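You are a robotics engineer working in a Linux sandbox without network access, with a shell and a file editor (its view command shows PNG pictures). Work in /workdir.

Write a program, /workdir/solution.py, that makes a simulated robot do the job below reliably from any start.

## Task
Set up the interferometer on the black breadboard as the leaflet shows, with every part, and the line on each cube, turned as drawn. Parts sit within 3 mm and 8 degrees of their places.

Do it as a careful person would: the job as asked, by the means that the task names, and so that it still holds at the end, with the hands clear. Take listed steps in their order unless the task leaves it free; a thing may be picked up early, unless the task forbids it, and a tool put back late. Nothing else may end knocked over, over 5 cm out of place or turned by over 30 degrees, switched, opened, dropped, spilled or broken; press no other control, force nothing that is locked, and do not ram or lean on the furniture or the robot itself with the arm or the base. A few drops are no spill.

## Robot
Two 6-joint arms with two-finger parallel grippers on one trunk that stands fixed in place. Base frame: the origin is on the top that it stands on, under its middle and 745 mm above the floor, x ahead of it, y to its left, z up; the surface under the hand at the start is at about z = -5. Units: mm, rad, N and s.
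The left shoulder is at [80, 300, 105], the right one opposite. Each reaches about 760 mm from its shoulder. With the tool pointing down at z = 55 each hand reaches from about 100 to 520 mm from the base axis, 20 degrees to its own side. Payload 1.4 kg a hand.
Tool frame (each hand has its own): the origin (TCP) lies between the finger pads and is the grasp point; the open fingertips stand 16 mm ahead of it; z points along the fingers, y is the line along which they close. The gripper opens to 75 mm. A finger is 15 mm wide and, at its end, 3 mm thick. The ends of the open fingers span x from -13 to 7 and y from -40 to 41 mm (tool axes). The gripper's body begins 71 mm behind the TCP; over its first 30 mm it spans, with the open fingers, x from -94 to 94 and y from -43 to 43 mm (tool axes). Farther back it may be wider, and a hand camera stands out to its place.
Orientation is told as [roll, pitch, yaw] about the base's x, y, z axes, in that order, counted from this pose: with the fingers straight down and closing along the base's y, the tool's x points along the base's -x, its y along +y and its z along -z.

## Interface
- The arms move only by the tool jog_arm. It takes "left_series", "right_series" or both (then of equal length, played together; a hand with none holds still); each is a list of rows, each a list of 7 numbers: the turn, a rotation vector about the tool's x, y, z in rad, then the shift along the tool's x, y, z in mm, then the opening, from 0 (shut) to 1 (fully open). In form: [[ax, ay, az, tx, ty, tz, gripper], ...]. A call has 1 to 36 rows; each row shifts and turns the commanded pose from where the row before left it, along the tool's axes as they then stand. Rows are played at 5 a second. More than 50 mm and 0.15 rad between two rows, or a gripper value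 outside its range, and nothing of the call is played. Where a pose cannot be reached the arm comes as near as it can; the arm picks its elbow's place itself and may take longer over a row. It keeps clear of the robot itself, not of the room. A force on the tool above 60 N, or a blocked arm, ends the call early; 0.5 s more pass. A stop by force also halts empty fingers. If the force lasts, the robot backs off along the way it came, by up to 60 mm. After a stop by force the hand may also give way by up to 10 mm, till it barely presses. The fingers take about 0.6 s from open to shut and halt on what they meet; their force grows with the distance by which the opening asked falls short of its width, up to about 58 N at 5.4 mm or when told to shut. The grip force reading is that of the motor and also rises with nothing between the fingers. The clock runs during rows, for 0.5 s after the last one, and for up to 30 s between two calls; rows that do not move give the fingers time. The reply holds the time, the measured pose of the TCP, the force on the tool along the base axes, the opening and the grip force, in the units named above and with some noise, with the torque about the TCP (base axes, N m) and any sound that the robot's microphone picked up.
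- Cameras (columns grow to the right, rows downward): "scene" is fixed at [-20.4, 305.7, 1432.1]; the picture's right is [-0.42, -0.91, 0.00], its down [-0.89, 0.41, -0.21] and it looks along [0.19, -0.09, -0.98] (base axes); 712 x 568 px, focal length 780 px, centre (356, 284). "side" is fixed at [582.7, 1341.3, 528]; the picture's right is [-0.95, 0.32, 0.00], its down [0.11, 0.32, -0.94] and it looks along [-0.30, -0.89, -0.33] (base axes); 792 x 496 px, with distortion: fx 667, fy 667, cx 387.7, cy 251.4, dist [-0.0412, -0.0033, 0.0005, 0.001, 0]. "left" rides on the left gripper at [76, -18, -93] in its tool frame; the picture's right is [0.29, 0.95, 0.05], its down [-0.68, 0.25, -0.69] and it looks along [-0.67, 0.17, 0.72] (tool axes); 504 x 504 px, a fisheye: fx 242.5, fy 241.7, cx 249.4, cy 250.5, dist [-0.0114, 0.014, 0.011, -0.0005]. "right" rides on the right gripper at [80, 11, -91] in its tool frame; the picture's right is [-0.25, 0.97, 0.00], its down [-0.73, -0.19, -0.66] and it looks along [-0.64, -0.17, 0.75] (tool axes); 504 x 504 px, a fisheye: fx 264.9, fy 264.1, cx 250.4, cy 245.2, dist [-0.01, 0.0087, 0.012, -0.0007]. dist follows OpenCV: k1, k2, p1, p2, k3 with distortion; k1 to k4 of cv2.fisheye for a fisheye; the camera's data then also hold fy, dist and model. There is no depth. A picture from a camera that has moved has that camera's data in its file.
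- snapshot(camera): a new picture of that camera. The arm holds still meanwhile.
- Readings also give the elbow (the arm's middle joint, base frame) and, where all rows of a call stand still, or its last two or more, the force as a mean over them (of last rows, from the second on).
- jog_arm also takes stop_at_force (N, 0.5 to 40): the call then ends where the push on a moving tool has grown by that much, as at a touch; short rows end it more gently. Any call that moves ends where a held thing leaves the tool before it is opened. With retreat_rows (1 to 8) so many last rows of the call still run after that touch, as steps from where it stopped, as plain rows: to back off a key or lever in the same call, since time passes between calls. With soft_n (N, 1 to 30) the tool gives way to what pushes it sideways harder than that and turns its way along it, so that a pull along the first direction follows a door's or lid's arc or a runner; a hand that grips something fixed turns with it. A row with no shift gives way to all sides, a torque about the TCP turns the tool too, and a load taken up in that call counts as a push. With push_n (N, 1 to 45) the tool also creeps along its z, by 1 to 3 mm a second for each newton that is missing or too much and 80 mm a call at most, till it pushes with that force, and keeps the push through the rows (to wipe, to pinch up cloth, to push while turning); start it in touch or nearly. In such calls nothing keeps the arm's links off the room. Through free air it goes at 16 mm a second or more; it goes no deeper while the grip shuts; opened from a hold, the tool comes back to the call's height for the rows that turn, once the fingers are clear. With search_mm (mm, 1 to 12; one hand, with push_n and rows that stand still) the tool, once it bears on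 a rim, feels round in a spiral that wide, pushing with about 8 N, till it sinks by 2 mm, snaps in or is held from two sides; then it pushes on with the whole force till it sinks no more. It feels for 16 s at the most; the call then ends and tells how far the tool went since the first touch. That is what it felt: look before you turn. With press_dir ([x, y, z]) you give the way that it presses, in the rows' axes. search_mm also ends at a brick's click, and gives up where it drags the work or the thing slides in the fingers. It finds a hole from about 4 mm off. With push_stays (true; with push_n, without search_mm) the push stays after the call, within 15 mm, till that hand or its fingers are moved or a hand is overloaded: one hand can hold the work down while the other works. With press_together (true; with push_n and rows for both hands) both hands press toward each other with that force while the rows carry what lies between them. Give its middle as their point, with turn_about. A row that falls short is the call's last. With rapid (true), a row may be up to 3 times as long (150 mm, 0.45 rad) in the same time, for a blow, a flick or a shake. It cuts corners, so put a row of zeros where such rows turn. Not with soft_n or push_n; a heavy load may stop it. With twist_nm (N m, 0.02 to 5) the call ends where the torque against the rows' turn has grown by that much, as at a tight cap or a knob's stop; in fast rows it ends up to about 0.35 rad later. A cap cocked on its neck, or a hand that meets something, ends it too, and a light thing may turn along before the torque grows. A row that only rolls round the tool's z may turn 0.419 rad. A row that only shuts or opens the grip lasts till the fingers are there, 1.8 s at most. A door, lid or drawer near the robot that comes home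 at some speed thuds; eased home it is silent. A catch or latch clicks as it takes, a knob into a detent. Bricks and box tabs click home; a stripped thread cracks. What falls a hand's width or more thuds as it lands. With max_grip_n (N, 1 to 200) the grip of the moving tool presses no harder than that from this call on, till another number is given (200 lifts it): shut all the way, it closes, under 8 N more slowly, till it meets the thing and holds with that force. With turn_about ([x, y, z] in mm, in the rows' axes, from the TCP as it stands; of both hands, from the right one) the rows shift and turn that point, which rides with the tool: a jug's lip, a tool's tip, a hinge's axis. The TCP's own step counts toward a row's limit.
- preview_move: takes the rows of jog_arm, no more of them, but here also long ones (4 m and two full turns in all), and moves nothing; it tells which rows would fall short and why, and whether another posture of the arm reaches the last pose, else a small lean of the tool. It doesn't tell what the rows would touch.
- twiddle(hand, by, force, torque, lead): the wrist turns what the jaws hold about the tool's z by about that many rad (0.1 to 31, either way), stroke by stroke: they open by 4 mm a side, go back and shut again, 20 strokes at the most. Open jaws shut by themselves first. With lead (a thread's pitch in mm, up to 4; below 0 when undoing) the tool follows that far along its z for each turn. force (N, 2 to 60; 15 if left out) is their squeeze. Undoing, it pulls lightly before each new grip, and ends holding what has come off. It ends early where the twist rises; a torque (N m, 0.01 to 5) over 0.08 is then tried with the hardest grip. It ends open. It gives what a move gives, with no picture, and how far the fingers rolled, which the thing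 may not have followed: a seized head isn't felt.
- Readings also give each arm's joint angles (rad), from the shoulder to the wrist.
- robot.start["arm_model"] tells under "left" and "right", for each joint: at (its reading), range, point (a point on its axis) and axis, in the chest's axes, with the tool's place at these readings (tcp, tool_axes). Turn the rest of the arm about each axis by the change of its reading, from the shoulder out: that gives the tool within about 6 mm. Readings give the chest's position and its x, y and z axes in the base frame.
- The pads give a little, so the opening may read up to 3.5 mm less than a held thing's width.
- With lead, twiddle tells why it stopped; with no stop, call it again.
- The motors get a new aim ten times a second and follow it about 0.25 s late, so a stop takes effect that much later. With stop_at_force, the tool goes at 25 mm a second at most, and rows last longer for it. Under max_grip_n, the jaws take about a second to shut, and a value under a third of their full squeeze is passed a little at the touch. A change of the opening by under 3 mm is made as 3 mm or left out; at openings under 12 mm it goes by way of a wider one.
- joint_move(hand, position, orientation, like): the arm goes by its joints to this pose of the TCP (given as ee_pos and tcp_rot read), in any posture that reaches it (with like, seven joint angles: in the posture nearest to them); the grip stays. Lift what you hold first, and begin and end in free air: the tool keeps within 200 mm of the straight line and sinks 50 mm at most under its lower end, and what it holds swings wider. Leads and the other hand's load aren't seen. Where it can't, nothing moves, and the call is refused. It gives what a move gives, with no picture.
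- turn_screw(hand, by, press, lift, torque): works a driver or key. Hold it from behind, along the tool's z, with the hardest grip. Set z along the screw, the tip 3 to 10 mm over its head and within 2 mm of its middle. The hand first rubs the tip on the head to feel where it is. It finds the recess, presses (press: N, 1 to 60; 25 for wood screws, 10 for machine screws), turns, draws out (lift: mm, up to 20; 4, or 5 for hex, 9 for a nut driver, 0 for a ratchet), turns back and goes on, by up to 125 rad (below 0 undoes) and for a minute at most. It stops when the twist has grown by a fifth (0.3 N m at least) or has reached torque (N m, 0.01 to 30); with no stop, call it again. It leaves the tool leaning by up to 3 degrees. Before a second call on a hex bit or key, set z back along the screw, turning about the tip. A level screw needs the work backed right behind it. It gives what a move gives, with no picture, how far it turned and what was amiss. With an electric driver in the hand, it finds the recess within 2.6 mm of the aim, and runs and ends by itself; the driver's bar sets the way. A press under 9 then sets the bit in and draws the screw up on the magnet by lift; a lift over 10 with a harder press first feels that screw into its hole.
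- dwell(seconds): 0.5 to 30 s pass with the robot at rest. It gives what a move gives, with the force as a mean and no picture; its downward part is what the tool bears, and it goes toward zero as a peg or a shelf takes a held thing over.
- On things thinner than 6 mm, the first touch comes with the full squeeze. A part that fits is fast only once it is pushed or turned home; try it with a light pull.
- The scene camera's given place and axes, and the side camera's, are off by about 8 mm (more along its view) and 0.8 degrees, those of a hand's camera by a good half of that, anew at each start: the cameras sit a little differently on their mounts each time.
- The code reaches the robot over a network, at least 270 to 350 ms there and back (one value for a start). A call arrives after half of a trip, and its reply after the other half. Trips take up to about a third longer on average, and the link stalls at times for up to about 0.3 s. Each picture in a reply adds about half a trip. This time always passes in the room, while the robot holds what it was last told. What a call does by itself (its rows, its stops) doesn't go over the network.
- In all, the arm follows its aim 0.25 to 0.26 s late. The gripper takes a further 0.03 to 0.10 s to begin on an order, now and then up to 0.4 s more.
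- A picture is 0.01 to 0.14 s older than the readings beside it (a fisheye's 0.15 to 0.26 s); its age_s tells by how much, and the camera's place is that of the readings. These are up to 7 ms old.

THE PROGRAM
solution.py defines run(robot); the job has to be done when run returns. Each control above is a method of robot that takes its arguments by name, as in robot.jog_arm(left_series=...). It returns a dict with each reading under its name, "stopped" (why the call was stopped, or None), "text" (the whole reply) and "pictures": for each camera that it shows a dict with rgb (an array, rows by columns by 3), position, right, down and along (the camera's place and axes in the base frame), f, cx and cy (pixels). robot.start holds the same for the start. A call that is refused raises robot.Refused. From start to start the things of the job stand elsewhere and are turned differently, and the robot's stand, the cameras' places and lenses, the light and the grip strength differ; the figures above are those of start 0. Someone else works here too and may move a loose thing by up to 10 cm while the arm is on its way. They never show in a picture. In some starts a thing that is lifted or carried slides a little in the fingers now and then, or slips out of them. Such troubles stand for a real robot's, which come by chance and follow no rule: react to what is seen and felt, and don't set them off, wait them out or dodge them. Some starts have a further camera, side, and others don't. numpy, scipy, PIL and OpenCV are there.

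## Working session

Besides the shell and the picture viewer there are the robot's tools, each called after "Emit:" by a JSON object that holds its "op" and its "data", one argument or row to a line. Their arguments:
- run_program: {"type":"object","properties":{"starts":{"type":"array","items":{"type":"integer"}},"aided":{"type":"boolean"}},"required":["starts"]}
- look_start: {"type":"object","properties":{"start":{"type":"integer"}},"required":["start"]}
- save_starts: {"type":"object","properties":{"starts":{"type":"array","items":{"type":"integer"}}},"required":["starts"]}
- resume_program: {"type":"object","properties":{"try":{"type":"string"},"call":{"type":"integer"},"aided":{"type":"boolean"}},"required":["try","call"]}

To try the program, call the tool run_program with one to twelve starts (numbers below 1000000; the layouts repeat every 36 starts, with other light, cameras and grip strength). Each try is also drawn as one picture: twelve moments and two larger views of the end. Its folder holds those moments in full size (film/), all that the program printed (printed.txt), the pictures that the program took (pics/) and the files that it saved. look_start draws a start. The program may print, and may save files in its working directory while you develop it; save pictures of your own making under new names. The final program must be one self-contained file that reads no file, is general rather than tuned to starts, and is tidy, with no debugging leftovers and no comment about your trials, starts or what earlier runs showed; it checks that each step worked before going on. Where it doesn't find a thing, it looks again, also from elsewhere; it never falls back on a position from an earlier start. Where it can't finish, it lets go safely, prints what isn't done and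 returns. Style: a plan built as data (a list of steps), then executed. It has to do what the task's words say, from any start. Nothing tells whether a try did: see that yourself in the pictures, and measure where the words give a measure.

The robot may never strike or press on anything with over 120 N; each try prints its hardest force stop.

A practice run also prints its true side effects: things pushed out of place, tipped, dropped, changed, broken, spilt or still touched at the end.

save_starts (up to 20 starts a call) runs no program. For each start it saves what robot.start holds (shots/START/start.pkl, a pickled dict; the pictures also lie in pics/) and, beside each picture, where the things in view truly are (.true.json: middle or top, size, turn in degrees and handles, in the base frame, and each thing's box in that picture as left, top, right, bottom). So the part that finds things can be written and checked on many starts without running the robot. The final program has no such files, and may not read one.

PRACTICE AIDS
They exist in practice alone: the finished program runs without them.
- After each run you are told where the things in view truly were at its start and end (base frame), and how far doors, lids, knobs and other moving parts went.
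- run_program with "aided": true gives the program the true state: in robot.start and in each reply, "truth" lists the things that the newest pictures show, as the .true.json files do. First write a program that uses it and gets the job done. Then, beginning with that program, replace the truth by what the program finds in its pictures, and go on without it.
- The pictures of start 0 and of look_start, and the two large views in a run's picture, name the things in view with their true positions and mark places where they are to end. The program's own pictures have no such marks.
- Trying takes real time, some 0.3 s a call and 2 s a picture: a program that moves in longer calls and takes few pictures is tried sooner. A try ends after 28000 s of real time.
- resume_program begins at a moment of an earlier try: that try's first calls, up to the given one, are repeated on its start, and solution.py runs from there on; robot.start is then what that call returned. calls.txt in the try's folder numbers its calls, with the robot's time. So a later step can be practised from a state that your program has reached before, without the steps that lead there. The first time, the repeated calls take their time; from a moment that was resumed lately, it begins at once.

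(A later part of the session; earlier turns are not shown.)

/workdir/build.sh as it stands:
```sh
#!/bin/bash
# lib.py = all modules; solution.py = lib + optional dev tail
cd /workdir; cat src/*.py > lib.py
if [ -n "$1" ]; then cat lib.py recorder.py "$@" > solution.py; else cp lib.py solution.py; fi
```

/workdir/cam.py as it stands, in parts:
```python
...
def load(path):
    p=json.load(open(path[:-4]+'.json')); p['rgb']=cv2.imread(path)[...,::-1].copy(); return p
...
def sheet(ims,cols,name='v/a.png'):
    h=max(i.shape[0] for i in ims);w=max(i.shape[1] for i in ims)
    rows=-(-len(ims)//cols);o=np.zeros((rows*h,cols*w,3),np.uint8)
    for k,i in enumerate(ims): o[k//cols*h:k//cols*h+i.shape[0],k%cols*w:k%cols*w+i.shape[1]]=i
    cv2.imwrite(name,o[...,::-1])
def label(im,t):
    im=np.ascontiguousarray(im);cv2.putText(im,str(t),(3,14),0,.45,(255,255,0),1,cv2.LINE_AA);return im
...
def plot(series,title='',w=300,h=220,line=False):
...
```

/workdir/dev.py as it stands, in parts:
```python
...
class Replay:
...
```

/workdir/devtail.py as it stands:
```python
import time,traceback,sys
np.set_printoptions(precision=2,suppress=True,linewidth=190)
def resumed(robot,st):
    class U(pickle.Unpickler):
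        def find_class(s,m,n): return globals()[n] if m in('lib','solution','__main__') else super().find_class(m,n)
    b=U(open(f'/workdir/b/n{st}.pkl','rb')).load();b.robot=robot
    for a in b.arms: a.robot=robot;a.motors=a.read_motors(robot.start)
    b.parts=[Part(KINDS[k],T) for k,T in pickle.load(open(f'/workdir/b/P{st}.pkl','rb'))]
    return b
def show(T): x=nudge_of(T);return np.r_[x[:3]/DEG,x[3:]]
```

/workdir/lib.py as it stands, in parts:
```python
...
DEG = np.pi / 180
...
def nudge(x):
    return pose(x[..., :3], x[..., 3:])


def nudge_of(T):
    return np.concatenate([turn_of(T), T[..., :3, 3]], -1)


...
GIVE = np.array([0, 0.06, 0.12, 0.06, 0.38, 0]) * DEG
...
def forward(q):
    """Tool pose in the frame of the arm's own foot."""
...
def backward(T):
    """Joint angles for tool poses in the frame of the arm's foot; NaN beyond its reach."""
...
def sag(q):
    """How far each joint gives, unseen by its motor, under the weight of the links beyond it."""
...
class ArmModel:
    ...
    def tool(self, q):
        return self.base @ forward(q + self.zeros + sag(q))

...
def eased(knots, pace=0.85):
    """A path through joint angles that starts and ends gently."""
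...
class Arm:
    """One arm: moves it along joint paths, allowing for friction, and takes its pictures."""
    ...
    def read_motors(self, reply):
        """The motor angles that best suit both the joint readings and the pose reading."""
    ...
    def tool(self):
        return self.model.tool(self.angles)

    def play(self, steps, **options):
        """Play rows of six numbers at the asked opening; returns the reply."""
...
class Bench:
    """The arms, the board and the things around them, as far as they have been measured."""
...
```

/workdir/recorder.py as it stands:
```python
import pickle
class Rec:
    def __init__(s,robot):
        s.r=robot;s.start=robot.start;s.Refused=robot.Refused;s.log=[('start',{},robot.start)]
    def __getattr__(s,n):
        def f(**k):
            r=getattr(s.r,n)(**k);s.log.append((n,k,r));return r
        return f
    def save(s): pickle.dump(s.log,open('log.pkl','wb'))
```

```bash
cd /workdir && head -c 3900 runs/011_start0/printed.txt
```

```text
platform 1 1.3879696290186785 right 33.5061393611679 -30.000000000000004
 look 0.48 [ 0.    0.   -1.09  0.71  0.84  0.19]
 glide [-0.06  0.18 -0.81]
 down [ 0.68 -0.25  4.77]
 settle [-0.46  1.13 -0.79]
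 settle [-1.69 -1.61  1.37]
 settle [2.54 0.95 1.24]
 closed 32.9 33.5061393611679 34.9 [-0.11 -0.04 -0.1  -0.45  1.52  0.24]
 inhand [0.15] [-1.61 -0.92 -1.19 -0.31  0.68  1.22] foot [ 1.43 -1.92 -0.96] 32.9
 inhand [0.16] [ 0.06  0.09 -0.94 -0.52  0.69  0.79] foot [ 0.15 -0.81 -0.4 ] 32.9
 inhand [0.22] [-0.56 -0.16 -0.01  0.04  0.25 -0.08] foot [ 0.73 -0.14  0.03] 32.9
 board 54 [-0.03 -0.08  0.39]
  z 37.0 [ 0.02  0.15 -0.23  0.96  1.22 33.07] [2.9, 6.8, 1.0] [-0.05, 0.03, 0.04]
  z 37.0 [-0.33 -0.06 -0.02  0.31 -0.7  34.45] [4.1, 7.6, -0.4] [0.0, 0.08, -0.02]
  z 37.0 [ 0.12  0.33  0.27 -2.04  0.04 41.31] [1.3, 4.0, 0.4] [-0.05, -0.02, -0.04]
  z 37.0 [ 0.04 -0.22 -0.09  0.93  0.64 33.69] [2.3, 6.4, 0.9] [-0.06, 0.06, 0.04]
  z 28.5 [ 0.6  -0.11  0.05  0.37  2.06 32.05] [2.2, 5.2, 1.8] [-0.05, -0.03, -0.03]
['t: 302.9'] ['t: 302.9', 'the right tool went since the first touch: [2.2, 0.2, -16.9]', 'stopped in row 3 (right hand): it sank and bears again, or is held from two sides; the commanded pose is now the measured one'] [0.33 4.02 0.34]
 inhand [0.1] [-0.   -0.75  0.04 -1.72 -0.14  1.96] foot [-0.28 -3.19 -0.87] 32.8
 board 38 [ 0.76 -0.19  1.06]
  z 16.5 [-0.17  0.   -0.23  2.27  4.24  2.81] [-1.5, -4.6, -4.0] [0.24, 0.13, -0.03]
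  z 3 [ 0.48 -0.46  0.2   2.03  4.18  5.76] [3.9, 7.7, -0.6] [0.03, 0.14, -0.06]
  z -2 [ 1.41 -0.62 -0.18  1.5   4.22  5.58] [4.0, 7.0, 0.9] [-0.03, 0.22, 0.02]
 inhand [0.21] [-1.29 -0.7   0.12 -1.21  0.42  1.07] foot [ 1.54 -2.38 -0.37] 32.8
 board 45 [0.84 0.4  0.35]
 opened [-0.35  1.55  0.21  7.21  1.63  0.15]
 after [-0.35 -0.01 -4.2   0.23  0.59  2.18]
platform 29 1.9480164713811463 right 33.5061393611679 -24.000000000000004
 look 0.28 [ 0.    0.    0.48  0.66 -1.28  0.8 ]
 glide [-0.67 -0.4   0.61]
 down [-0.46  0.38 -1.  ]
 settle [-0.32 -0.15  0.01]
 closed 32.8 33.5061393611679 35.1 [ 0.1   0.    0.31  1.28 -0.24 -0.66]
 inhand [0.07] [ 0.33 -0.83  0.8   0.87  0.1   0.19] foot [-0.09  0.07 -0.5 ] 32.8
 inhand [0.31] [-0.66 -0.2  -0.29 -0.63 -0.02  0.84] foot [-0.48  1.09 -0.52] 32.8
 inhand [0.49] [ 0.82  0.36 -0.11  0.28  0.12 -0.62] foot [ 0.65 -0.86  0.46] 32.8
 board 42 [ 0.33  0.05 -0.77]
  z 37.0 [ 0.11 -0.31 -0.05  1.84  0.12 37.62] [2.0, 3.8, 0.5] [-0.11, 0.05, -0.06]
  z 37.0 [-0.14  0.42 -0.03 -1.5  -1.37 36.  ] [1.4, 0.9, -1.6] [0.04, -0.07, -0.02]
  z 37.0 [ 0.43 -0.5   0.    1.94  2.53 37.88] [-4.4, -5.4, -4.3] [0.02, 0.01, -0.01]
  z 37.0 [-0.42  0.15  0.   -1.53 -2.   37.83] [-0.5, -1.1, -2.2] [-0.04, -0.02, -0.01]
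  z 28.5 [ 0.24  0.04 -0.04  0.58  0.28 28.61] [2.2, 2.4, 0.7] [-0.09, 0.03, -0.01]
 inhand [0.46] [-0.01  0.37  0.18  0.85  0.23 -0.97] foot [-0.3  -1.52  0.55] 32.8
 board 41 [ 0.17  0.16 -0.06]
  z 16.5 [-0.04  0.16  0.18 -0.38 -0.38 16.04] [2.4, 3.6, 0.5] [-0.06, 0.01, -0.03]
  z 3 [-0.05 -0.37 -0.23  0.01 -0.55  4.95] [2.4, 2.3, 0.1] [-0.02, 0.1, 0.01]
  z -2 [ 0.08  0.13 -0.04  0.13 -0.63  1.77] [-0.9, 0.4, 1.8] [-0.11, 0.0, -0.05]
 inhand [0.35] [-0.05 -0.15  0.39  0.1   0.02 -0.17] foot [-0.21 -0.02  0.12] 32.8
 board 36 [-0.02 -0.1  -0.  ]
 opened [ 0.07 -0.35 -0.16 -1.19 -0.74  1.06]
 after [ 0.17  0.16  0.09 -0.01 -0.28  1.38]
plate holder 53 2.0480456220072503 left 14.3597740119291 -36.00000000000001
 look 0.76 [ 0.    0.    0.12  0.61  0.43 -0.64]
 glide [-0.14  1.   -0.44]
 down [0.84 0.39 0.27]
 settle [ 0.79  0.32 -1.87]
 settle [-1.47  0.91 -2.72]
 settle [-0.45 -1.38 -0.7 ]
 closed 13.9 14.3597740119291 34.9 [-0.17 -0.84  0.17 -3.91  0.41 -0.77]
 inhand [0.56] [-1.3  -1.43  0.17 -0.67 -1.05  0.62] foot [ 0.   -2.24 -0.14] 13.9
 inhand [0.57] [ 0.23 -0.15  0.53 -0.17 -0.19  0.19] foot [-0.06 -0.4  -0.06] 13.9
 inhand [0.34] [ 0.23 -4.99 -2.17
```

View /workdir/runs/011_start0/film.png

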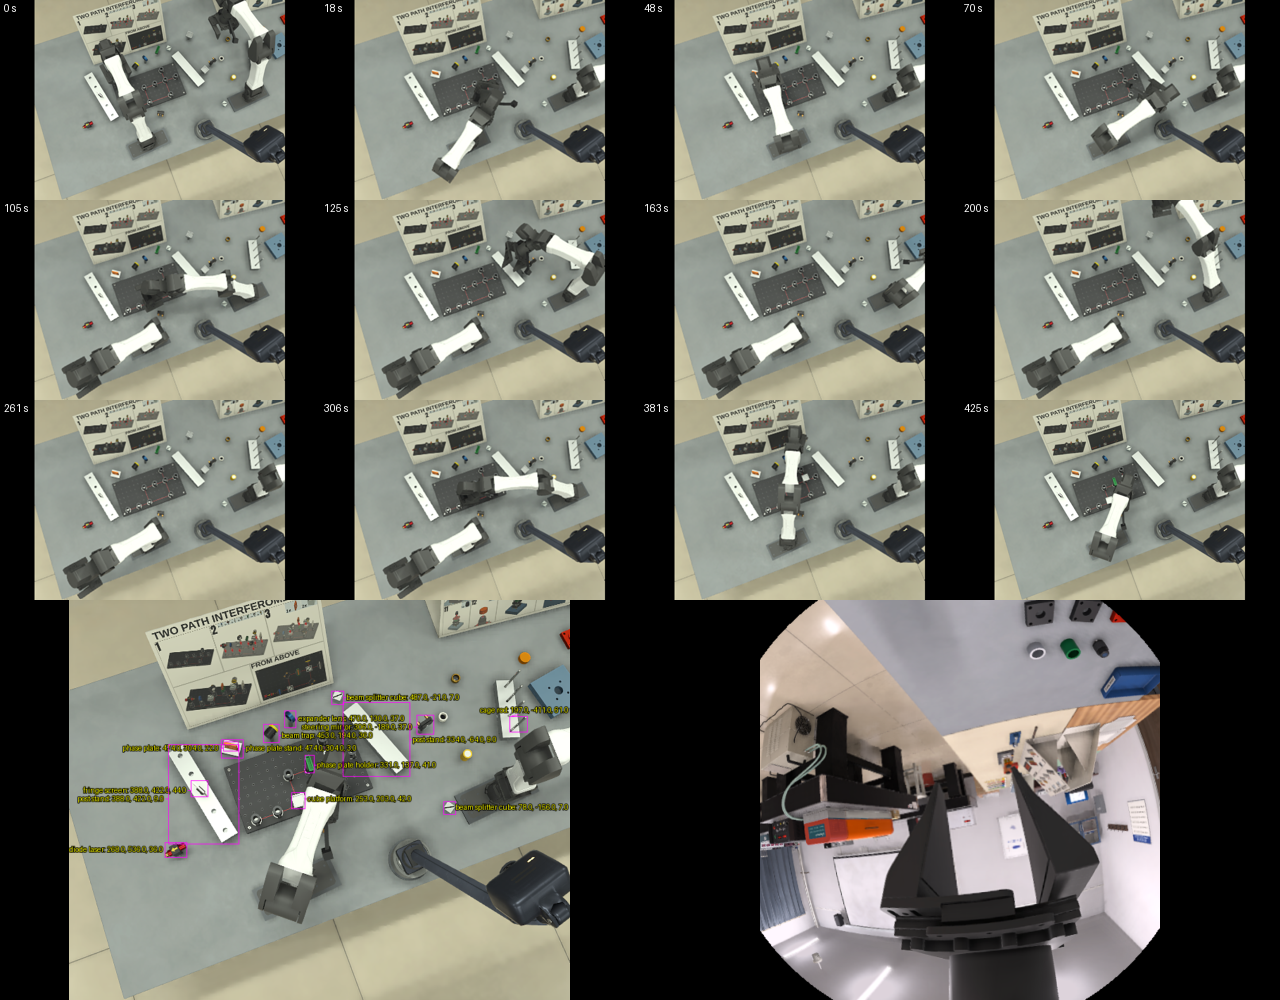

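```bash
cd /workdir && cat > t21.py <<'EOF'
from dev import *
L0=pickle.load(open('runs/010_start0/log.pkl','rb'));L1=pickle.load(open('runs/011_start0/log.pkl','rb'))
b=Bench(Replay('010_start0'));A={a.hand:a for a in b.arms}
C={h:A[h].foot@forward(A[h].motors) for h in A};prev={h:(A[h].motors,)*2 for h in A};ims=[]
for i,(n,k,r) in enumerate(L0[1:]+L1[1:]):
    if n=='snapshot':
        if i>=110: ims.append(cam.label(r['pictures'][k['camera']]['rgb'][90:390,100:400].copy(),i-109))
        continue
    h='left' if 'left_series' in k else 'right'
    for row in k[h+'_series']: C[h]=C[h]@nudge(np.array(row[:6]))
    q=A[h].read_motors(r)
    if r['stopped']: C[h]=A[h].foot@forward(q)
    c=backward(inv(A[h].foot)@C[h])
    if 110<=i<132 or 160<i<182 or i>194: print(i-109,h[0],len(k[h+'_series']),'dc',(c-prev[h][0])/DEG,'dq',(q-prev[h][1])/DEG,'c-q',(c-q)/DEG)
    prev[h]=c,q
print(L1[-1][2]['text'])
cam.sheet(ims[:12]+ims[14:18]+ims[-4:],4)
EOF
python3 t21.py
```

```text
1 l 34 dc [147.9    1.11 -53.1   13.74  41.67  73.68] dq [166.47 -41.49  44.6    8.61  19.43  75.19] c-q [ 37.67  15.18 -27.21 -10.97  15.23   3.95]
2 r 24 dc [120.2   51.51 -24.09   4.02 -27.8   69.37] dq [119.32  52.39 -24.21   3.5  -27.43  68.4 ] c-q [ 0.32 -0.81 -0.25  0.09 -0.67  0.56]
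4 r 4 dc [-0.   -0.8   6.37 -4.95 -0.1   1.26] dq [ 0.01 -0.67  6.22 -4.9  -0.06  1.31] c-q [ 0.3  -0.94 -0.1   0.04 -0.7   0.5 ]
5 r 7 dc [ 0.    0.14  7.07 -6.94 -0.04 -0.24] dq [ 0.   -0.4   6.29 -6.27 -0.21  0.06] c-q [ 0.3  -0.4   0.68 -0.62 -0.53  0.2 ]
6 r 2 dc [ 0.01  1.16  0.65 -0.61  1.45 -0.76] dq [ 0.09 -0.    1.2  -1.21  0.59 -0.56] c-q [ 0.22  0.76  0.13 -0.03  0.33 -0.  ]
7 r 2 dc [-0.7   0.24 -1.65  1.78 -1.52  1.28] dq [-0.39  0.07 -0.52  1.19 -0.6   0.7 ] c-q [-0.08  0.92 -0.99  0.56 -0.59  0.58]
8 r 2 dc [ 0.31  0.23 -0.07 -1.69  1.46 -1.11] dq [ 0.1   0.18 -0.18 -1.12  0.39 -0.32] c-q [ 0.13  0.98 -0.88 -0.01  0.48 -0.21]
9 r 3 dc [0. 0. 0. 0. 0. 0.] dq [-0.05  0.31 -0.5   0.12 -0.   -0.16] c-q [ 0.18  0.67 -0.38 -0.13  0.48 -0.05]
11 r 8 dc [-0.2   0.14 -7.05  8.06  0.01 -0.02] dq [-0.09  0.22 -6.42  7.27  0.33 -0.09] c-q [ 0.06  0.59 -1.01  0.65  0.16  0.02]
13 r 27 dc [ 43.37   9.02 -21.26  -7.07  36.35 -83.61] dq [ 43.24   8.62 -21.25  -6.59  36.02 -83.35] c-q [ 0.19  0.99 -1.03  0.17  0.49 -0.24]
15 r 3 dc [ 0.18 -2.27  4.24 -3.63 -1.26  1.18] dq [ 0.08 -0.7   3.49 -3.09 -0.25  0.6 ] c-q [ 0.28 -0.58 -0.27 -0.37 -0.52  0.33]
16 r 3 dc [ 0.1  -0.3  -1.45  1.81 -0.23 -1.07] dq [ 0.12 -0.12 -0.25  0.66 -0.26 -0.32] c-q [ 0.25 -0.76 -1.48  0.77 -0.49 -0.42]
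17 r 2 dc [-0.25 -0.19 -0.14  0.04  1.47  0.41] dq [-0.13  0.   -1.49  1.21  0.79  0.01] c-q [ 0.13 -0.96 -0.13 -0.4   0.19 -0.02]
18 r 3 dc [-0.26 -0.13  2.31 -2.27 -1.7   0.4 ] dq [-0.1  -0.39  2.53 -2.3  -0.83  0.14] c-q [-0.02 -0.69 -0.35 -0.36 -0.69  0.25]
19 r 4 dc [-0.16 -0.55  2.17 -1.49  1.5  -0.05] dq [-0.08 -0.74  1.86 -1.61  0.54 -0.03] c-q [-0.1  -0.51 -0.05 -0.25  0.28  0.22]
20 r 3 dc [ -0.39  -2.38  12.86 -11.01   0.99   0.48] dq [ -0.49  -2.89  12.8  -11.26   1.26   0.71] c-q [ 0.  0. -0. -0. -0.  0.]
22 r 7 dc [  1.13   4.1  -10.74  10.7   -2.87  -1.41] dq [ 0.82  4.16 -8.95  7.7  -1.93 -0.69] c-q [ 0.31 -0.06 -1.78  3.   -0.94 -0.71]
53 r 31 dc [-147.62  -47.16   13.93   11.83  -15.31   32.63] dq [-148.08  -46.62   12.9    12.25  -14.18   31.76] c-q [ 0.18 -0.18  0.09  0.3  -0.72  0.64]
54 l 27 dc [-92.14  25.59  58.46 -33.32 -20.25  40.55] dq [-123.77   41.74   -3.96  -32.69  -11.51   17.29] c-q [ 69.3   -0.97  35.21 -11.6    6.48  27.22]
56 l 5 dc [ 1.8   4.    3.66 -6.08  0.29 -0.14] dq [-0.06  0.79  5.7  -5.81  0.02 -0.96] c-q [ 71.17   2.24  33.17 -11.87   6.76  28.04]
57 l 7 dc [ 1.65  3.12  3.16 -6.22 -0.3   1.58] dq [-0.02  1.49  4.48 -5.89 -0.02 -0.12] c-q [ 72.83   3.87  31.85 -12.2    6.48  29.74]
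58 l 2 dc [-0.45 -1.93  0.47  0.18 -0.55 -0.2 ] dq [ 0.01 -0.09  0.58 -0.73  0.01 -0.12] c-q [ 72.37   2.02  31.74 -11.29   5.92  29.67]
59 l 2 dc [-0.52 -0.64 -0.69  1.36  0.24  0.54] dq [-0.1   0.02 -0.09  0.72  0.01  0.29] c-q [ 71.94   1.36  31.13 -10.65   6.14  29.92]
60 l 2 dc [-0.26 -0.31 -0.04 -1.22 -0.67 -0.91] dq [-0.16 -0.01 -0.29 -0.23  0.08 -0.27] c-q [ 71.84   1.05  31.39 -11.64   5.4   29.29]
61 l 3 dc [0. 0. 0. 0. 0. 0.] dq [-0.04 -0.22  0.01 -0.67  0.   -0.01] c-q [ 71.88   1.27  31.37 -10.96   5.4   29.3 ]
63 l 8 dc [-1.4  -2.93 -3.55  7.34  0.88 -1.49] dq [ 0.05 -0.7  -4.7   6.82  0.02  0.  ] c-q [ 70.43  -0.96  32.53 -10.45   6.25  27.8 ]
65 l 14 dc [  5.19 -47.18  32.24   4.69  19.41 -28.01] dq [ -7.96 -38.78  36.5    5.09  26.99 -40.9 ] c-q [ 83.57  -9.36  28.27 -10.85  -1.32  40.69]
67 l 7 dc [-0.22  7.2  -4.33  3.99  1.18  0.64] dq [ 1.58  4.4  -3.84  3.9  -3.24  2.35] c-q [ 81.77  -6.56  27.77 -10.76   3.1   38.99]
68 l 2 dc [-0.95 -0.31  0.62  0.4   0.29 -1.19] dq [-0.39 -0.   -0.07  0.1   0.23 -0.14] c-q [ 81.21  -6.86  28.46 -10.46   3.17  37.94]
69 l 2 dc [0.46 0.24 0.58 0.01 0.34 0.32] dq [-0.1  -0.01  0.04 -0.01  0.02  0.  ] c-q [ 81.77  -6.62  29.   -10.44   3.48  38.26]
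70 l 2 dc [ 0.97  0.44  0.31 -0.27  0.53  0.45] dq [ 0.01  0.07 -0.05  0.11  0.07 -0.26] c-q [ 82.73  -6.24  29.35 -10.82   3.94  38.97]
71 l 6 dc [ 1.21  0.9   1.59 -3.39 -0.71  1.92] dq [ 0.27  0.7   1.81 -2.2   0.    0.08] c-q [ 83.67  -6.04  29.14 -12.01   3.23  40.81]
86 l 2 dc [ 2.67 -1.3   0.93 -0.49  3.06  2.9 ] dq [ 0.27 -0.62  0.41  0.41  0.43  0.47] c-q [103.01 -12.12  25.14  -3.66  24.94  53.3 ]
87 l 3 dc [0. 0. 0. 0. 0. 0.] dq [ 0.12 -0.17  0.22  0.09 -0.04  0.  ] c-q [102.88 -11.95  24.92  -3.75  24.98  53.3 ]
89 l 7 dc [-102.77   11.04  -31.43   10.78  -24.96  -53.19] dq [ 0.11 -0.91 -6.51  7.03  0.02  0.11] c-q [-0.  0. -0. -0.  0. -0.]
t: 425.1
left_ee_pos: [171.3, 179.6, 103.8]
left_tcp_rot: [-0.019, -0.004, -0.579]
left_contact_force: [0.5, -2.2, 0.2]
left_wrist_torque: [0.03, 0.0, 0.02]
left_opening: 9.4
left_grip_force: 0.1
left_joint angles: [0.759, -0.255, 0.0, 2.129, 1.258, 1.553, 0.18]
left_elbow: [26.0, 332.0, 361.0]
right_ee_pos: [30.2, -578.9, 307.4]
right_tcp_rot: [0.004, -0.728, -1.67]
right_contact_force: [0.2, -1.4, 1.0]
right_wrist_torque: [-0.06, 0.0, 0.04]
right_opening: 48.8
right_grip_force: 0.0
right_joint angles: [-1.684, -0.25, 0.0, 1.398, 1.265, 1.559, -0.01]
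right_elbow: [65.2, -255.1, 361.2]
left joints allow a turn about the tool's z of: [2.443, -1.92]
chest position: [0.1, -0.1, 104.9]
chest axes: [[1.0, 0.0, 0.0], [0.0, 1.0, 0.0], [0.0, 0.0, 1.0]]
stopped in row 7 (left hand): the held thing left the tool; the commanded pose is now the measured one
```

View /workdir/v/a.png

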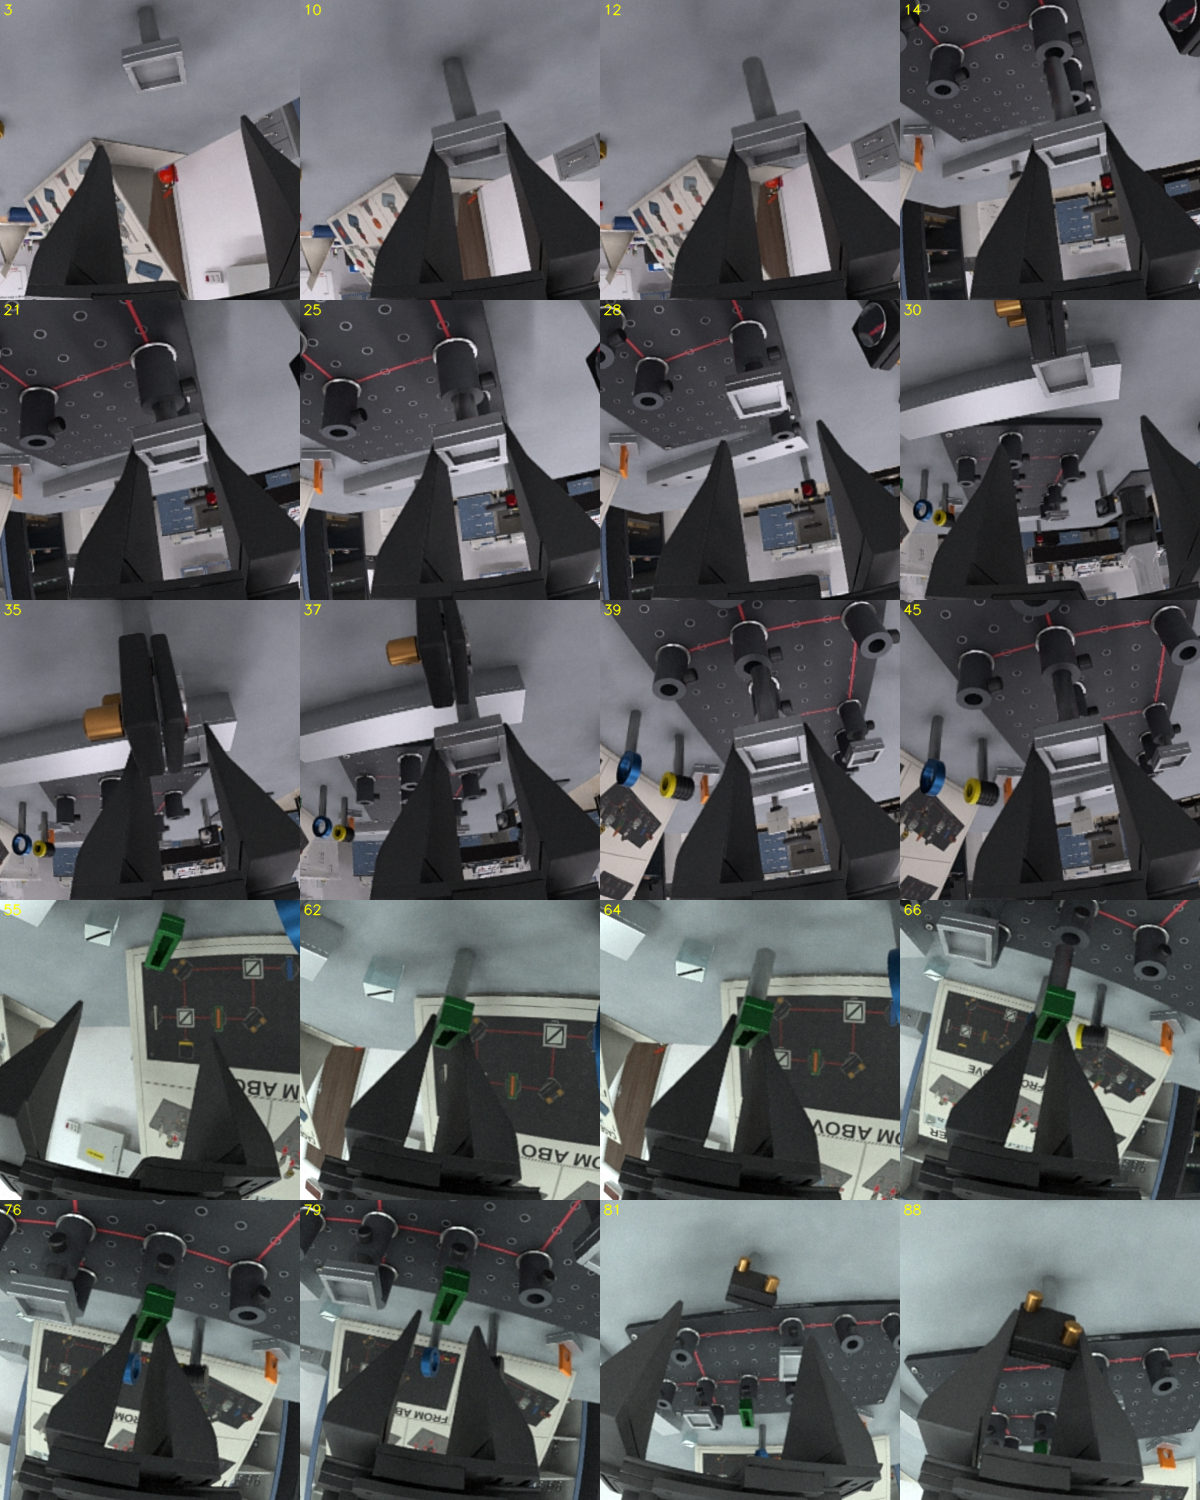

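```bash
cd /workdir
cat > t22.py <<'EOF'
from dev import *
for st in (0,3,6,8,14,32):
  L0=pickle.load(open(f'runs/010_start{st}/log.pkl','rb'))
  b=Bench(Replay(f'010_start{st}'));A={a.hand:a for a in b.arms}
  C={h:A[h].foot@forward(A[h].motors) for h in A};D={h:[] for h in A};bad=set()
  for i,(n,k,r) in enumerate(L0[1:]):
    if n=='snapshot': continue
    h='left' if 'left_series' in k else 'right';P=[]
    for row in k[h+'_series']: C[h]=C[h]@nudge(np.array(row[:6]));P.append(backward(inv(A[h].foot)@C[h]))
    q=A[h].read_motors(r);c=P[-1]
    ex=[l for l in r['text'].split('\n') if not l.startswith(('left_','right_','chest','t:','left joints','right joints'))]
    if ex: print(st,i+1,h,ex)
    if np.abs(c-q).max()>.03 and h not in bad: bad.add(h);print(st,i+1,h,(c-q)/DEG,q/DEG,np.min(P,0)/DEG,np.max(P,0)/DEG)
    if h not in bad: D[h].append(c-q)
  for h in A: print(st,h,len(D[h]),np.min(D[h],0)/DEG,np.max(D[h],0)/DEG)
EOF
python3 t22.py
```

```text
0 50 right [ 0.16  1.51 -1.74  1.04 -0.53  0.18] [ 71.6   31.8  -32.71  57.81 -31.62  40.69] [ 60.54  -2.64 -34.45  26.53 -32.16  40.03] [71.76 33.31 18.44 58.85 -9.66 40.87]
0 107 left ['left hand out of reach, approached as far as the arm can: row 8 (row 8: the arm would meet the other arm; short by 4.0 mm and 0.017 rad)']
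0 107 left [-49.78 -60.13  78.55  10.08   5.52  88.86] [-70.8   26.73 -52.96  63.32 -18.61 -74.91] [-120.59  -34.09  -54.29   63.62  -19.03  -74.87] [-70.52  38.52  25.59  85.97 -13.08  15.17]
0 109 left ['left hand out of reach, approached as far as the arm can: row 1 (row 1: the arm would meet the other arm; short by 9.0 mm and 0.035 rad)']
0 left 23 [-0.47 -0.84 -1.38 -0.74 -0.81 -0.63] [0.6  1.27 0.67 1.   0.65 0.65]
0 right 10 [-0.31 -0.89 -1.02 -0.71 -0.68 -0.54] [0.68 0.99 0.69 0.44 0.69 0.58]
3 44 right [ 0.37  1.37 -1.77  1.11 -0.8   0.6 ] [ 58.21  32.07 -32.39  81.43 -30.9    0.81] [-30.96  -2.71 -34.16  75.   -31.7  -38.02] [58.58 33.44  7.93 82.53 19.24  1.42]
3 80 right ["right hand out of reach, approached as far as the arm can: row 23 (row 23: the arm would meet the robot's body; short by 30.0 mm and 0.105 rad)"]
3 82 right ["right hand out of reach, approached as far as the arm can: row 1 (row 1: the arm would meet the robot's body; short by 3.0 mm and 0.017 rad)"]
3 84 right ["right hand out of reach, approached as far as the arm can: row 1 (row 1: the arm would meet the robot's body; short by 7.0 mm and 0.035 rad)"]
3 94 left [-0.33  1.47 -1.78 -0.02 -0.47  0.43] [  8.98  27.91 -29.91  59.29   6.61 -25.48] [  8.66 -23.49 -31.68  59.27   6.14 -53.58] [ 19.85  29.37  17.84  80.65  25.75 -25.05]
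3 100 left ['left hand out of reach, approached as far as the arm can: row 19 (row 19: joint 4 at its end (1 is at the shoulder); short by 37.0 mm and 0.105 rad)']
3 left 20 [-0.45 -1.12 -1.5  -0.74 -1.06 -0.65] [0.86 1.23 0.91 1.21 0.71 0.69]
3 right 6 [-0.31 -0.49 -1.14 -0.85 -0.81 -0.34] [0.5  1.06 0.44 1.12 0.41 0.75]
6 44 right [ 0.23  1.88 -2.28  0.31 -0.79 -0.24] [ 69.32  45.49 -56.03  67.71 -30.71  -9.78] [ 58.05  13.08 -58.31  66.58 -31.5  -10.03] [ 69.55  47.37 -15.35  68.02   4.94  -9.01]
6 105 left ["left hand out of reach, approached as far as the arm can: row 14 (row 14: the arm would meet the robot's body; short by 8.0 mm and 0.07 rad)"]
6 105 left [-34.74 -27.7   46.4   -3.76   9.86  70.79] [-100.11    9.68  -25.76   72.2    -9.23  -13.18] [-134.85  -22.41  -35.52   65.95  -16.76  -72.16] [-72.11  35.26  20.64  83.8    0.63  58.72]
6 107 left ["left hand out of reach, approached as far as the arm can: row 1 (row 1: the arm would meet the robot's body; short by 16.0 mm and 0.052 rad)"]
6 left 25 [-0.5  -0.98 -1.56 -0.75 -0.85 -0.86] [0.71 1.53 1.12 1.08 0.67 1.  ]
6 right 7 [-0.67 -1.2  -0.47 -0.92 -0.59 -0.77] [0.61 0.72 0.72 0.42 0.93 0.6 ]
8 84 right ["right hand out of reach, approached as far as the arm can: row 20 (row 20: the arm can't take that pose from this posture; short by 19.0 mm and 0.07 rad)"]
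8 84 right [29.99 12.5  15.31  4.84 -5.49  6.71] [ 83.99 -57.39  15.5   71.62  13.91  12.79] [ -75.51  -54.69  -39.26   47.18  -10.72 -162.26] [113.97  32.15  32.46 167.54  38.92  19.5 ]
8 106 left ["left hand out of reach, approached as far as the arm can: row 15 (row 15: the arm would meet the robot's body; short by 29.0 mm and 0.017 rad)"]
8 106 left [ -8.11  43.73 -24.14 -14.74  15.54  -9.37] [-115.78  -11.27  -13.51   64.58   10.74   53.21] [-123.89  -62.82  -52.8    49.84  -23.48 -116.89] [ 73.5   37.42  34.4  149.75  26.5   82.08]
8 left 25 [-0.6  -0.93 -1.4  -1.1  -0.93 -0.73] [0.71 1.23 0.8  0.75 0.75 1.01]
8 right 26 [-0.57 -1.42 -1.65 -1.13 -0.67 -0.59] [0.73 1.31 1.02 1.25 0.87 0.71]
14 57 left ['left hand out of reach, approached as far as the arm can: row 18 (row 18: joint 4 at its end (1 is at the shoulder); short by 23.0 mm and 0.087 rad)']
14 57 left [-19.4   11.41  19.76   2.36   8.08 -32.91] [-89.74 -51.01   5.79  82.39 -11.13  18.79] [-109.14  -59.37  -55.89   73.65  -15.16 -177.1 ] [ 71.67  31.59  29.74 165.06   1.34 176.96]
14 59 left ["left hand out of reach, approached as far as the arm can: row 16 (row 16: the arm can't take that pose from this posture; short by 22.0 mm and 0.07 rad)"]
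14 61 left ["left hand out of reach, approached as far as the arm can: row 15 (row 15: the arm would meet the robot's body; short by 11.0 mm and 0.035 rad)"]
14 63 left ["left hand out of reach, approached as far as the arm can: row 2 (row 2: the arm would meet the robot's body; short by 14.0 mm and 0.052 rad)"]
14 65 left ["left hand out of reach, approached as far as the arm can: row 1 (row 1: the arm would meet the robot's body; short by 17.0 mm and 0.052 rad)"]
14 left 28 [-0.35 -1.06 -1.63 -0.83 -0.99 -0.57] [1.01 1.35 1.   1.42 0.67 1.3 ]
14 right 1 [-0.16 -0.33  0.29  0.23 -0.07  0.17] [-0.16 -0.33  0.29  0.23 -0.07  0.17]
32 39 right [-0.28  1.39 -1.72  0.67  0.51  0.48] [ 69.36  46.41 -58.78  69.49   4.   -24.  ] [ 69.08   1.89 -60.5   54.29 -35.36 -54.29] [ 71.51  47.8    4.17  70.16   4.51 -23.52]
32 left 26 [-1.06 -1.48 -1.36 -1.55 -1.05 -0.67] [0.55 1.26 1.52 0.91 1.2  0.73]
32 right 4 [-0.15 -0.31 -0.94 -0.92 -0.33 -0.45] [0.51 0.87 0.97 0.55 0.52 0.59]
```

```bash
cd /workdir
cat > t23.py <<'EOF'
from dev import *
for st in (0,3,6,8,32):
  L0=pickle.load(open(f'runs/010_start{st}/log.pkl','rb'))
  b=Bench(Replay(f'010_start{st}'));A={a.hand:a for a in b.arms}
  C={h:A[h].foot@forward(A[h].motors) for h in A};C0=dict(C);D={h:[] for h in A};bad=set();S={h:np.zeros(6) for h in A}
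  for i,(n,k,r) in enumerate(L0[1:]):
    if n=='snapshot': continue
    h='left' if 'left_series' in k else 'right'
    for row in k[h+'_series']:
        c0=backward(inv(A[h].foot)@C[h]);C[h]=C[h]@nudge(np.array(row[:6]));S[h]=np.clip(S[h]+(backward(inv(A[h].foot)@C[h])-c0)/(.6*DEG),-1,1)
    if 'out of reach' in r['text']: bad.add(h)
    if h not in bad: D[h].append((inv(C0[h])@C[h],A[h].read_motors(r),S[h]))
  for h in A:
    R,q,s=(np.array(c) for c in zip(*D[h]))
    f=lambda x:((backward(inv(A[h].foot)@C0[h]@nudge(x[:6])@R)-q)/DEG-s*x[6:12]-x[12:15]@np.eye(6)[1:4]*sag(q)/(GIVE+1e-9)).ravel()
    x=least_squares(f,np.zeros(15),loss='soft_l1',f_scale=.3).x
    print(st,h[0],len(q),'c0-q0',(backward(inv(A[h].foot)@C0[h]@nudge(x[:6]))-A[h].motors)/DEG,(C0[h]@nudge(x[:6]))[:3,3].round(1),'F',x[6:12],'g',x[12:],'res',f(x).reshape(-1,6).std(0))
EOF
python3 t23.py
```

```text
0 l 23 c0-q0 [-0.13 -0.13  0.47 -0.3   0.12 -0.08] [396.1 293.5 114.2] F [0.29 0.55 0.51 0.45 0.5  0.36] g [ 0.01  0.02 -0.19] res [0.15 0.29 0.36 0.21 0.18 0.24]
0 r 32 c0-q0 [-0.07  0.02 -0.07  0.03  0.08 -0.12] [ 397.2 -294.9  120.4] F [0.28 0.62 0.51 0.46 0.52 0.4 ] g [ 0.   -0.03 -0.02] res [0.12 0.36 0.42 0.33 0.19 0.2 ]
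3 l 23 c0-q0 [-0.17 -0.04  0.45 -0.44 -0.02 -0.16] [397.9 293.5 114.2] F [0.33 0.62 0.56 0.64 0.54 0.36] g [ 0.03  0.01 -0.14] res [0.21 0.29 0.29 0.26 0.21 0.21]
3 r 24 c0-q0 [ 0.03 -0.16  0.38 -0.24  0.01 -0.08] [ 397.6 -294.2  119.6] F [0.33 0.53 0.47 0.55 0.6  0.5 ] g [ 0.01  0.01 -0.12] res [0.17 0.28 0.35 0.26 0.25 0.3 ]
6 l 25 c0-q0 [-0.07  0.01  0.1  -0.02  0.04 -0.09] [198.6 523.8 114.7] F [0.25 0.6  0.43 0.29 0.35 0.38] g [ 0.02 -0.01 -0.11] res [0.21 0.31 0.43 0.33 0.21 0.28]
6 r 30 c0-q0 [-0.02 -0.01 -0.18  0.04  0.04 -0.13] [ 398.9 -294.2  121. ] F [0.26 0.57 0.29 0.38 0.58 0.33] g [-0.03  0.02 -0.1 ] res [0.22 0.43 0.68 0.42 0.29 0.26]
8 l 25 c0-q0 [-0.07 -0.14  0.13 -0.02 -0.06 -0.06] [397.3 293.7 115.8] F [0.35 0.58 0.54 0.54 0.54 0.42] g [ 0.02 -0.03  0.01] res [0.19 0.33 0.38 0.31 0.3  0.23]
8 r 26 c0-q0 [ 0.08 -0.17  0.51 -0.28 -0.11  0.12] [ 397.1 -293.8  118.8] F [0.33 0.63 0.53 0.59 0.46 0.35] g [ 0.   -0.01 -0.  ] res [0.16 0.34 0.34 0.33 0.19 0.24]
32 l 26 c0-q0 [ 0.16  0.13 -0.49  0.35  0.08  0.1 ] [396.7 295.5 116.7] F [0.23 0.47 0.43 0.66 0.54 0.28] g [ 0.02 -0.07  0.24] res [0.26 0.43 0.63 0.31 0.37 0.33]
32 r 25 c0-q0 [ 0.02 -0.17  0.21 -0.16 -0.   -0.05] [ 396.9 -294.5  120.6] F [0.29 0.44 0.41 0.33 0.54 0.4 ] g [-0.   -0.01 -0.05] res [0.28 0.35 0.37 0.31 0.35 0.25]
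```

```bash
cd /workdir && cat > e7.py <<'EOF'
def run(robot):
    a=Arm(robot,'left');c=[a.motors.copy()];L=[];rng=np.random.default_rng(0)
    def go(path,tag):
        P=forward(np.array([c[0],*path]));r=a.play(nudge_of(inv(P[:-1])@P[1:]));c[0]=np.array(path[-1]);L.append((tag,r['t'],c[0],a.motors,r['left_contact_force'],r['left_wrist_torque']))
    F=np.array([.3,.65,.6,.55,.55,.42])*DEG
    for q0 in (np.array([0,10,-12,68,10,20])*DEG,np.array([-20,34,-46,70,-15,-20])*DEG):
        go(eased(np.array([c[0],q0]),.5),'go');print(a.tool[:3,3])
        sg=np.array([1,1,-1,1,1,1])
        for d in [1]*16+[-1]*30+[1]*30: go([c[0]+.1*DEG*d*sg],'ramp')
        for i in range(3): go([c[0]]*10,'dwell')
        for i in range(10):
            t=q0+rng.normal(size=6)*.5*DEG
            go([t+F*1.6*(1-j/20)*(-1)**j for j in range(21)],'dith1')
        for i in range(10):
            t=q0+rng.normal(size=6)*.5*DEG
            go([t+F*1.6*(1-j//2/16)*(-1)**(j//2) for j in range(34)],'dith2')
        for i in range(12):
            t=q0+rng.normal(size=6)*.5*DEG;s=sg*(-1)**i
            go([t-s*3*DEG]*3+[t-s*3*DEG*(1-j/16)**1.5 for j in range(17)],'slow')
    pickle.dump(L,open('sys.pkl','wb'))
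EOF
./build.sh e7.py; python3 -c "
from dev import *
for q in ([0,10,-12,68,10,20],[-20,34,-46,70,-15,-20]): print(forward(np.array(q)*DEG)[:3,3]+[60,300,105])"
```

```text
[426.44 343.68 201.95]
[493.21  81.08 215.99]
```

Emit:
{"op": "run_program", "data": {
  "starts": [0,32],
  "aided": true
}}

```text
start 0: the program crashed; ended at 538 s after 221 calls; force stops 0; side effects: none; picture: runs/012_start0/film.png
truly, at the start (base frame, mm): diode laser middle [268.0, 536.0, 36.0], turned 94.0 degrees; expander lens middle [470.0, 130.0, 37.0], turned -161.0 degrees; cube platform middle [497.0, -151.0, 26.0], turned 132.0 degrees; cube platform middle [284.0, -136.0, 26.0], turned -161.0 degrees; steering mirror middle [167.0, 180.0, 37.0], turned 60.0 degrees; steering mirror middle [306.0, -189.0, 37.0], turned -80.0 degrees; phase plate holder middle [492.0, 46.0, 25.0], turned -45.0 degrees; fringe screen middle [388.0, 422.0, 44.0], turned 23.0 degrees; beam trap middle [453.0, 194.0, 36.0], turned 28.0 degrees; beam splitter cube middle [487.0, -21.0, 7.0], turned 43.0 degrees; beam splitter cube middle [78.0, -156.0, 7.0], turned -151.0 degrees; phase plate middle [474.0, 304.0, 22.0], turned -128.0 degrees; objective cell middle [400.0, -350.0, 4.0], turned -133.0 degrees; phase plate stand middle [474.0, 304.0, 3.0], turned 52.0 degrees; target cell middle [313.0, -263.0, 4.0], turned -77.0 degrees; post stand middle [388.0, 422.0, 9.0], turned -83.0 degrees
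truly, at the end (base frame, mm): diode laser middle [268.0, 536.0, 36.0], turned 94.0 degrees; expander lens middle [470.0, 130.0, 37.0], turned -161.0 degrees; cube platform middle [497.0, -151.0, 26.0], turned 132.0 degrees; cube platform middle [284.0, -136.0, 26.0], turned -161.0 degrees; steering mirror middle [167.0, 180.0, 37.0], turned 60.0 degrees; steering mirror middle [306.0, -189.0, 37.0], turned -80.0 degrees; phase plate holder middle [492.0, 46.0, 25.0], turned -45.0 degrees; fringe screen middle [388.0, 422.0, 44.0], turned 23.0 degrees; beam trap middle [453.0, 194.0, 36.0], turned 28.0 degrees; beam splitter cube middle [487.0, -21.0, 7.0], turned 43.0 degrees; beam splitter cube middle [78.0, -156.0, 7.0], turned -151.0 degrees; phase plate middle [474.0, 304.0, 22.0], turned -128.0 degrees; objective cell middle [400.0, -350.0, 4.0], turned -133.0 degrees; target cell middle [313.0, -263.0, 4.0], turned -77.0 degrees; cage rod middle [316.0, -461.0, 61.0], turned -113.0 degrees; cage rod middle [276.0, -444.0, 61.0], turned -113.0 degrees
[424.95786871 338.81512792 191.46372361]
[493.9481858   86.66077833 209.04332958]
Traceback (most recent call last):
  File "solution.py", line 1396, in run
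    go([t-s*3*DEG]*3+[t-s*3*DEG*(1-j/16)**1.5 for j in range(17)],'slow')
    ~~^^^^^^^^^^^^^^^^^^^^^^^^^^^^^^^^^^^^^^^^^^^^^^^^^^^^^^^^^^^^^^^^^^^
  File "solution.py", line 1381, in go
    P=forward(np.array([c[0],*path]));r=a.play(nudge_of(inv(P[:-1])@P[1:]));c[0]=np.array(path[-1]);L.append((tag,r['t'],c[0],a.motors,r['left_contact_force'],r['left_wrist_torque']))
                                        ~~~~~~^^^^^^^^^^^^^^^^^^^^^^^^^^^^^
  File "solution.py", line 996, in play
    reply = self.robot.jog_arm(**{self.hand + "_series": rows}, **options)
Refused: row 1 steps farther than a row can; nothing moved

start 32: the program crashed; ended at 533 s after 221 calls; force stops 0; side effects: none; picture: runs/012_start32/film.png
truly, at the start (base frame, mm): diode laser middle [474.0, 201.0, 32.0], turned -33.0 degrees; cube platform middle [399.0, -201.0, 22.0], turned 129.0 degrees; cube platform middle [335.0, -40.0, 22.0], turned 37.0 degrees; steering mirror middle [281.0, -158.0, 34.0], turned -159.0 degrees; steering mirror middle [134.0, -24.0, 34.0], turned -169.0 degrees; phase plate holder middle [528.0, 298.0, 21.0], turned -113.0 degrees; fringe screen middle [406.0, 389.0, 41.0], turned 81.0 degrees; beam trap middle [475.0, 255.0, 32.0], turned -83.0 degrees; beam splitter cube middle [474.0, -148.0, 4.0], turned 103.0 degrees; beam splitter cube middle [482.0, 42.0, 4.0], turned 9.0 degrees; phase plate middle [666.0, 460.0, 19.0], turned -12.0 degrees; objective cell middle [418.0, -307.0, 1.0], turned -146.0 degrees; target cell middle [329.0, -296.0, 1.0], turned -117.0 degrees; cage rod middle [367.0, -415.0, 65.0], turned -93.0 degrees; cage rod middle [415.0, -418.0, 65.0], turned -93.0 degrees; post stand middle [406.0, 389.0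, 5.0], turned -95.0 degrees
truly, at the end (base frame, mm): diode laser middle [474.0, 201.0, 32.0], turned -33.0 degrees; expander lens middle [131.0, 384.0, 34.0], turned 81.0 degrees; cube platform middle [399.0, -201.0, 22.0], turned 129.0 degrees; cube platform middle [335.0, -40.0, 22.0], turned 37.0 degrees; steering mirror middle [281.0, -158.0, 34.0], turned -159.0 degrees; steering mirror middle [134.0, -24.0, 34.0], turned -169.0 degrees; phase plate holder middle [528.0, 298.0, 21.0], turned -113.0 degrees; fringe screen middle [406.0, 389.0, 41.0], turned 81.0 degrees; beam trap middle [475.0, 255.0, 32.0], turned -83.0 degrees; beam splitter cube middle [474.0, -148.0, 4.0], turned 103.0 degrees; beam splitter cube middle [482.0, 42.0, 4.0], turned 9.0 degrees; phase plate middle [666.0, 460.0, 19.0], turned -12.0 degrees; objective cell middle [418.0, -307.0, 1.0], turned -146.0 degrees; target cell middle [329.0, -296.0, 1.0], turned -117.0 degrees; cage rod middle [367.0, -415.0, 65.0], turned -93.0 degrees; cage rod middle [415.0, -418.0, 65.0], turned -93.0 degrees
[423.85310599 339.42007075 190.55199915]
[493.37189604  87.21898886 208.49657994]
Traceback (most recent call last):
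  File "solution.py", line 1396, in run
    go([t-s*3*DEG]*3+[t-s*3*DEG*(1-j/16)**1.5 for j in range(17)],'slow')
    ~~^^^^^^^^^^^^^^^^^^^^^^^^^^^^^^^^^^^^^^^^^^^^^^^^^^^^^^^^^^^^^^^^^^^
  File "solution.py", line 1381, in go
    P=forward(np.array([c[0],*path]));r=a.play(nudge_of(inv(P[:-1])@P[1:]));c[0]=np.array(path[-1]);L.append((tag,r['t'],c[0],a.motors,r['left_contact_force'],r['left_wrist_torque']))
                                        ~~~~~~^^^^^^^^^^^^^^^^^^^^^^^^^^^^^
  File "solution.py", line 996, in play
    reply = self.robot.jog_arm(**{self.hand + "_series": rows}, **options)
Refused: row 1 steps farther than a row can; nothing moved
```

```bash
cd /workdir && cat > t24.py <<'EOF'
from dev import *
ims=[]
for st in (0,32):
    L=pickle.load(open(f'runs/012_start{st}/sys.pkl','rb'));n=len(L)//2
    for P in (L[:n],L[n:]):
        D=np.array([(c-q)/DEG for _,t,c,q,*_ in P])
        for j in range(6): ims.append(cam.plot([(np.arange(n),D[:,j])],f'{st} j{j}',330,200,True))
        for tag in ('dith1','dith2'):
            m=[p[0]==tag for p in P];print(st,tag,D[m].mean(0),D[m].std(0))
        m=np.flatnonzero([p[0]=='slow' for p in P])
        for k in (0,1): print(st,'slow',D[m[k::2]].mean(0),D[m[k::2]].std(0))
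cam.sheet([ims[i*6+j] for j in range(6) for i in range(4)],4)
EOF
python3 t24.py
```

```text
Traceback (most recent call last):
  File "/workdir/t24.py", line 4, in <module>
    L=pickle.load(open(f'runs/012_start{st}/sys.pkl','rb'));n=len(L)//2
                  ~~~~^^^^^^^^^^^^^^^^^^^^^^^^^^^^^^^^^^^^
FileNotFoundError: [Errno 2] No such file or directory: 'runs/012_start0/sys.pkl'
```

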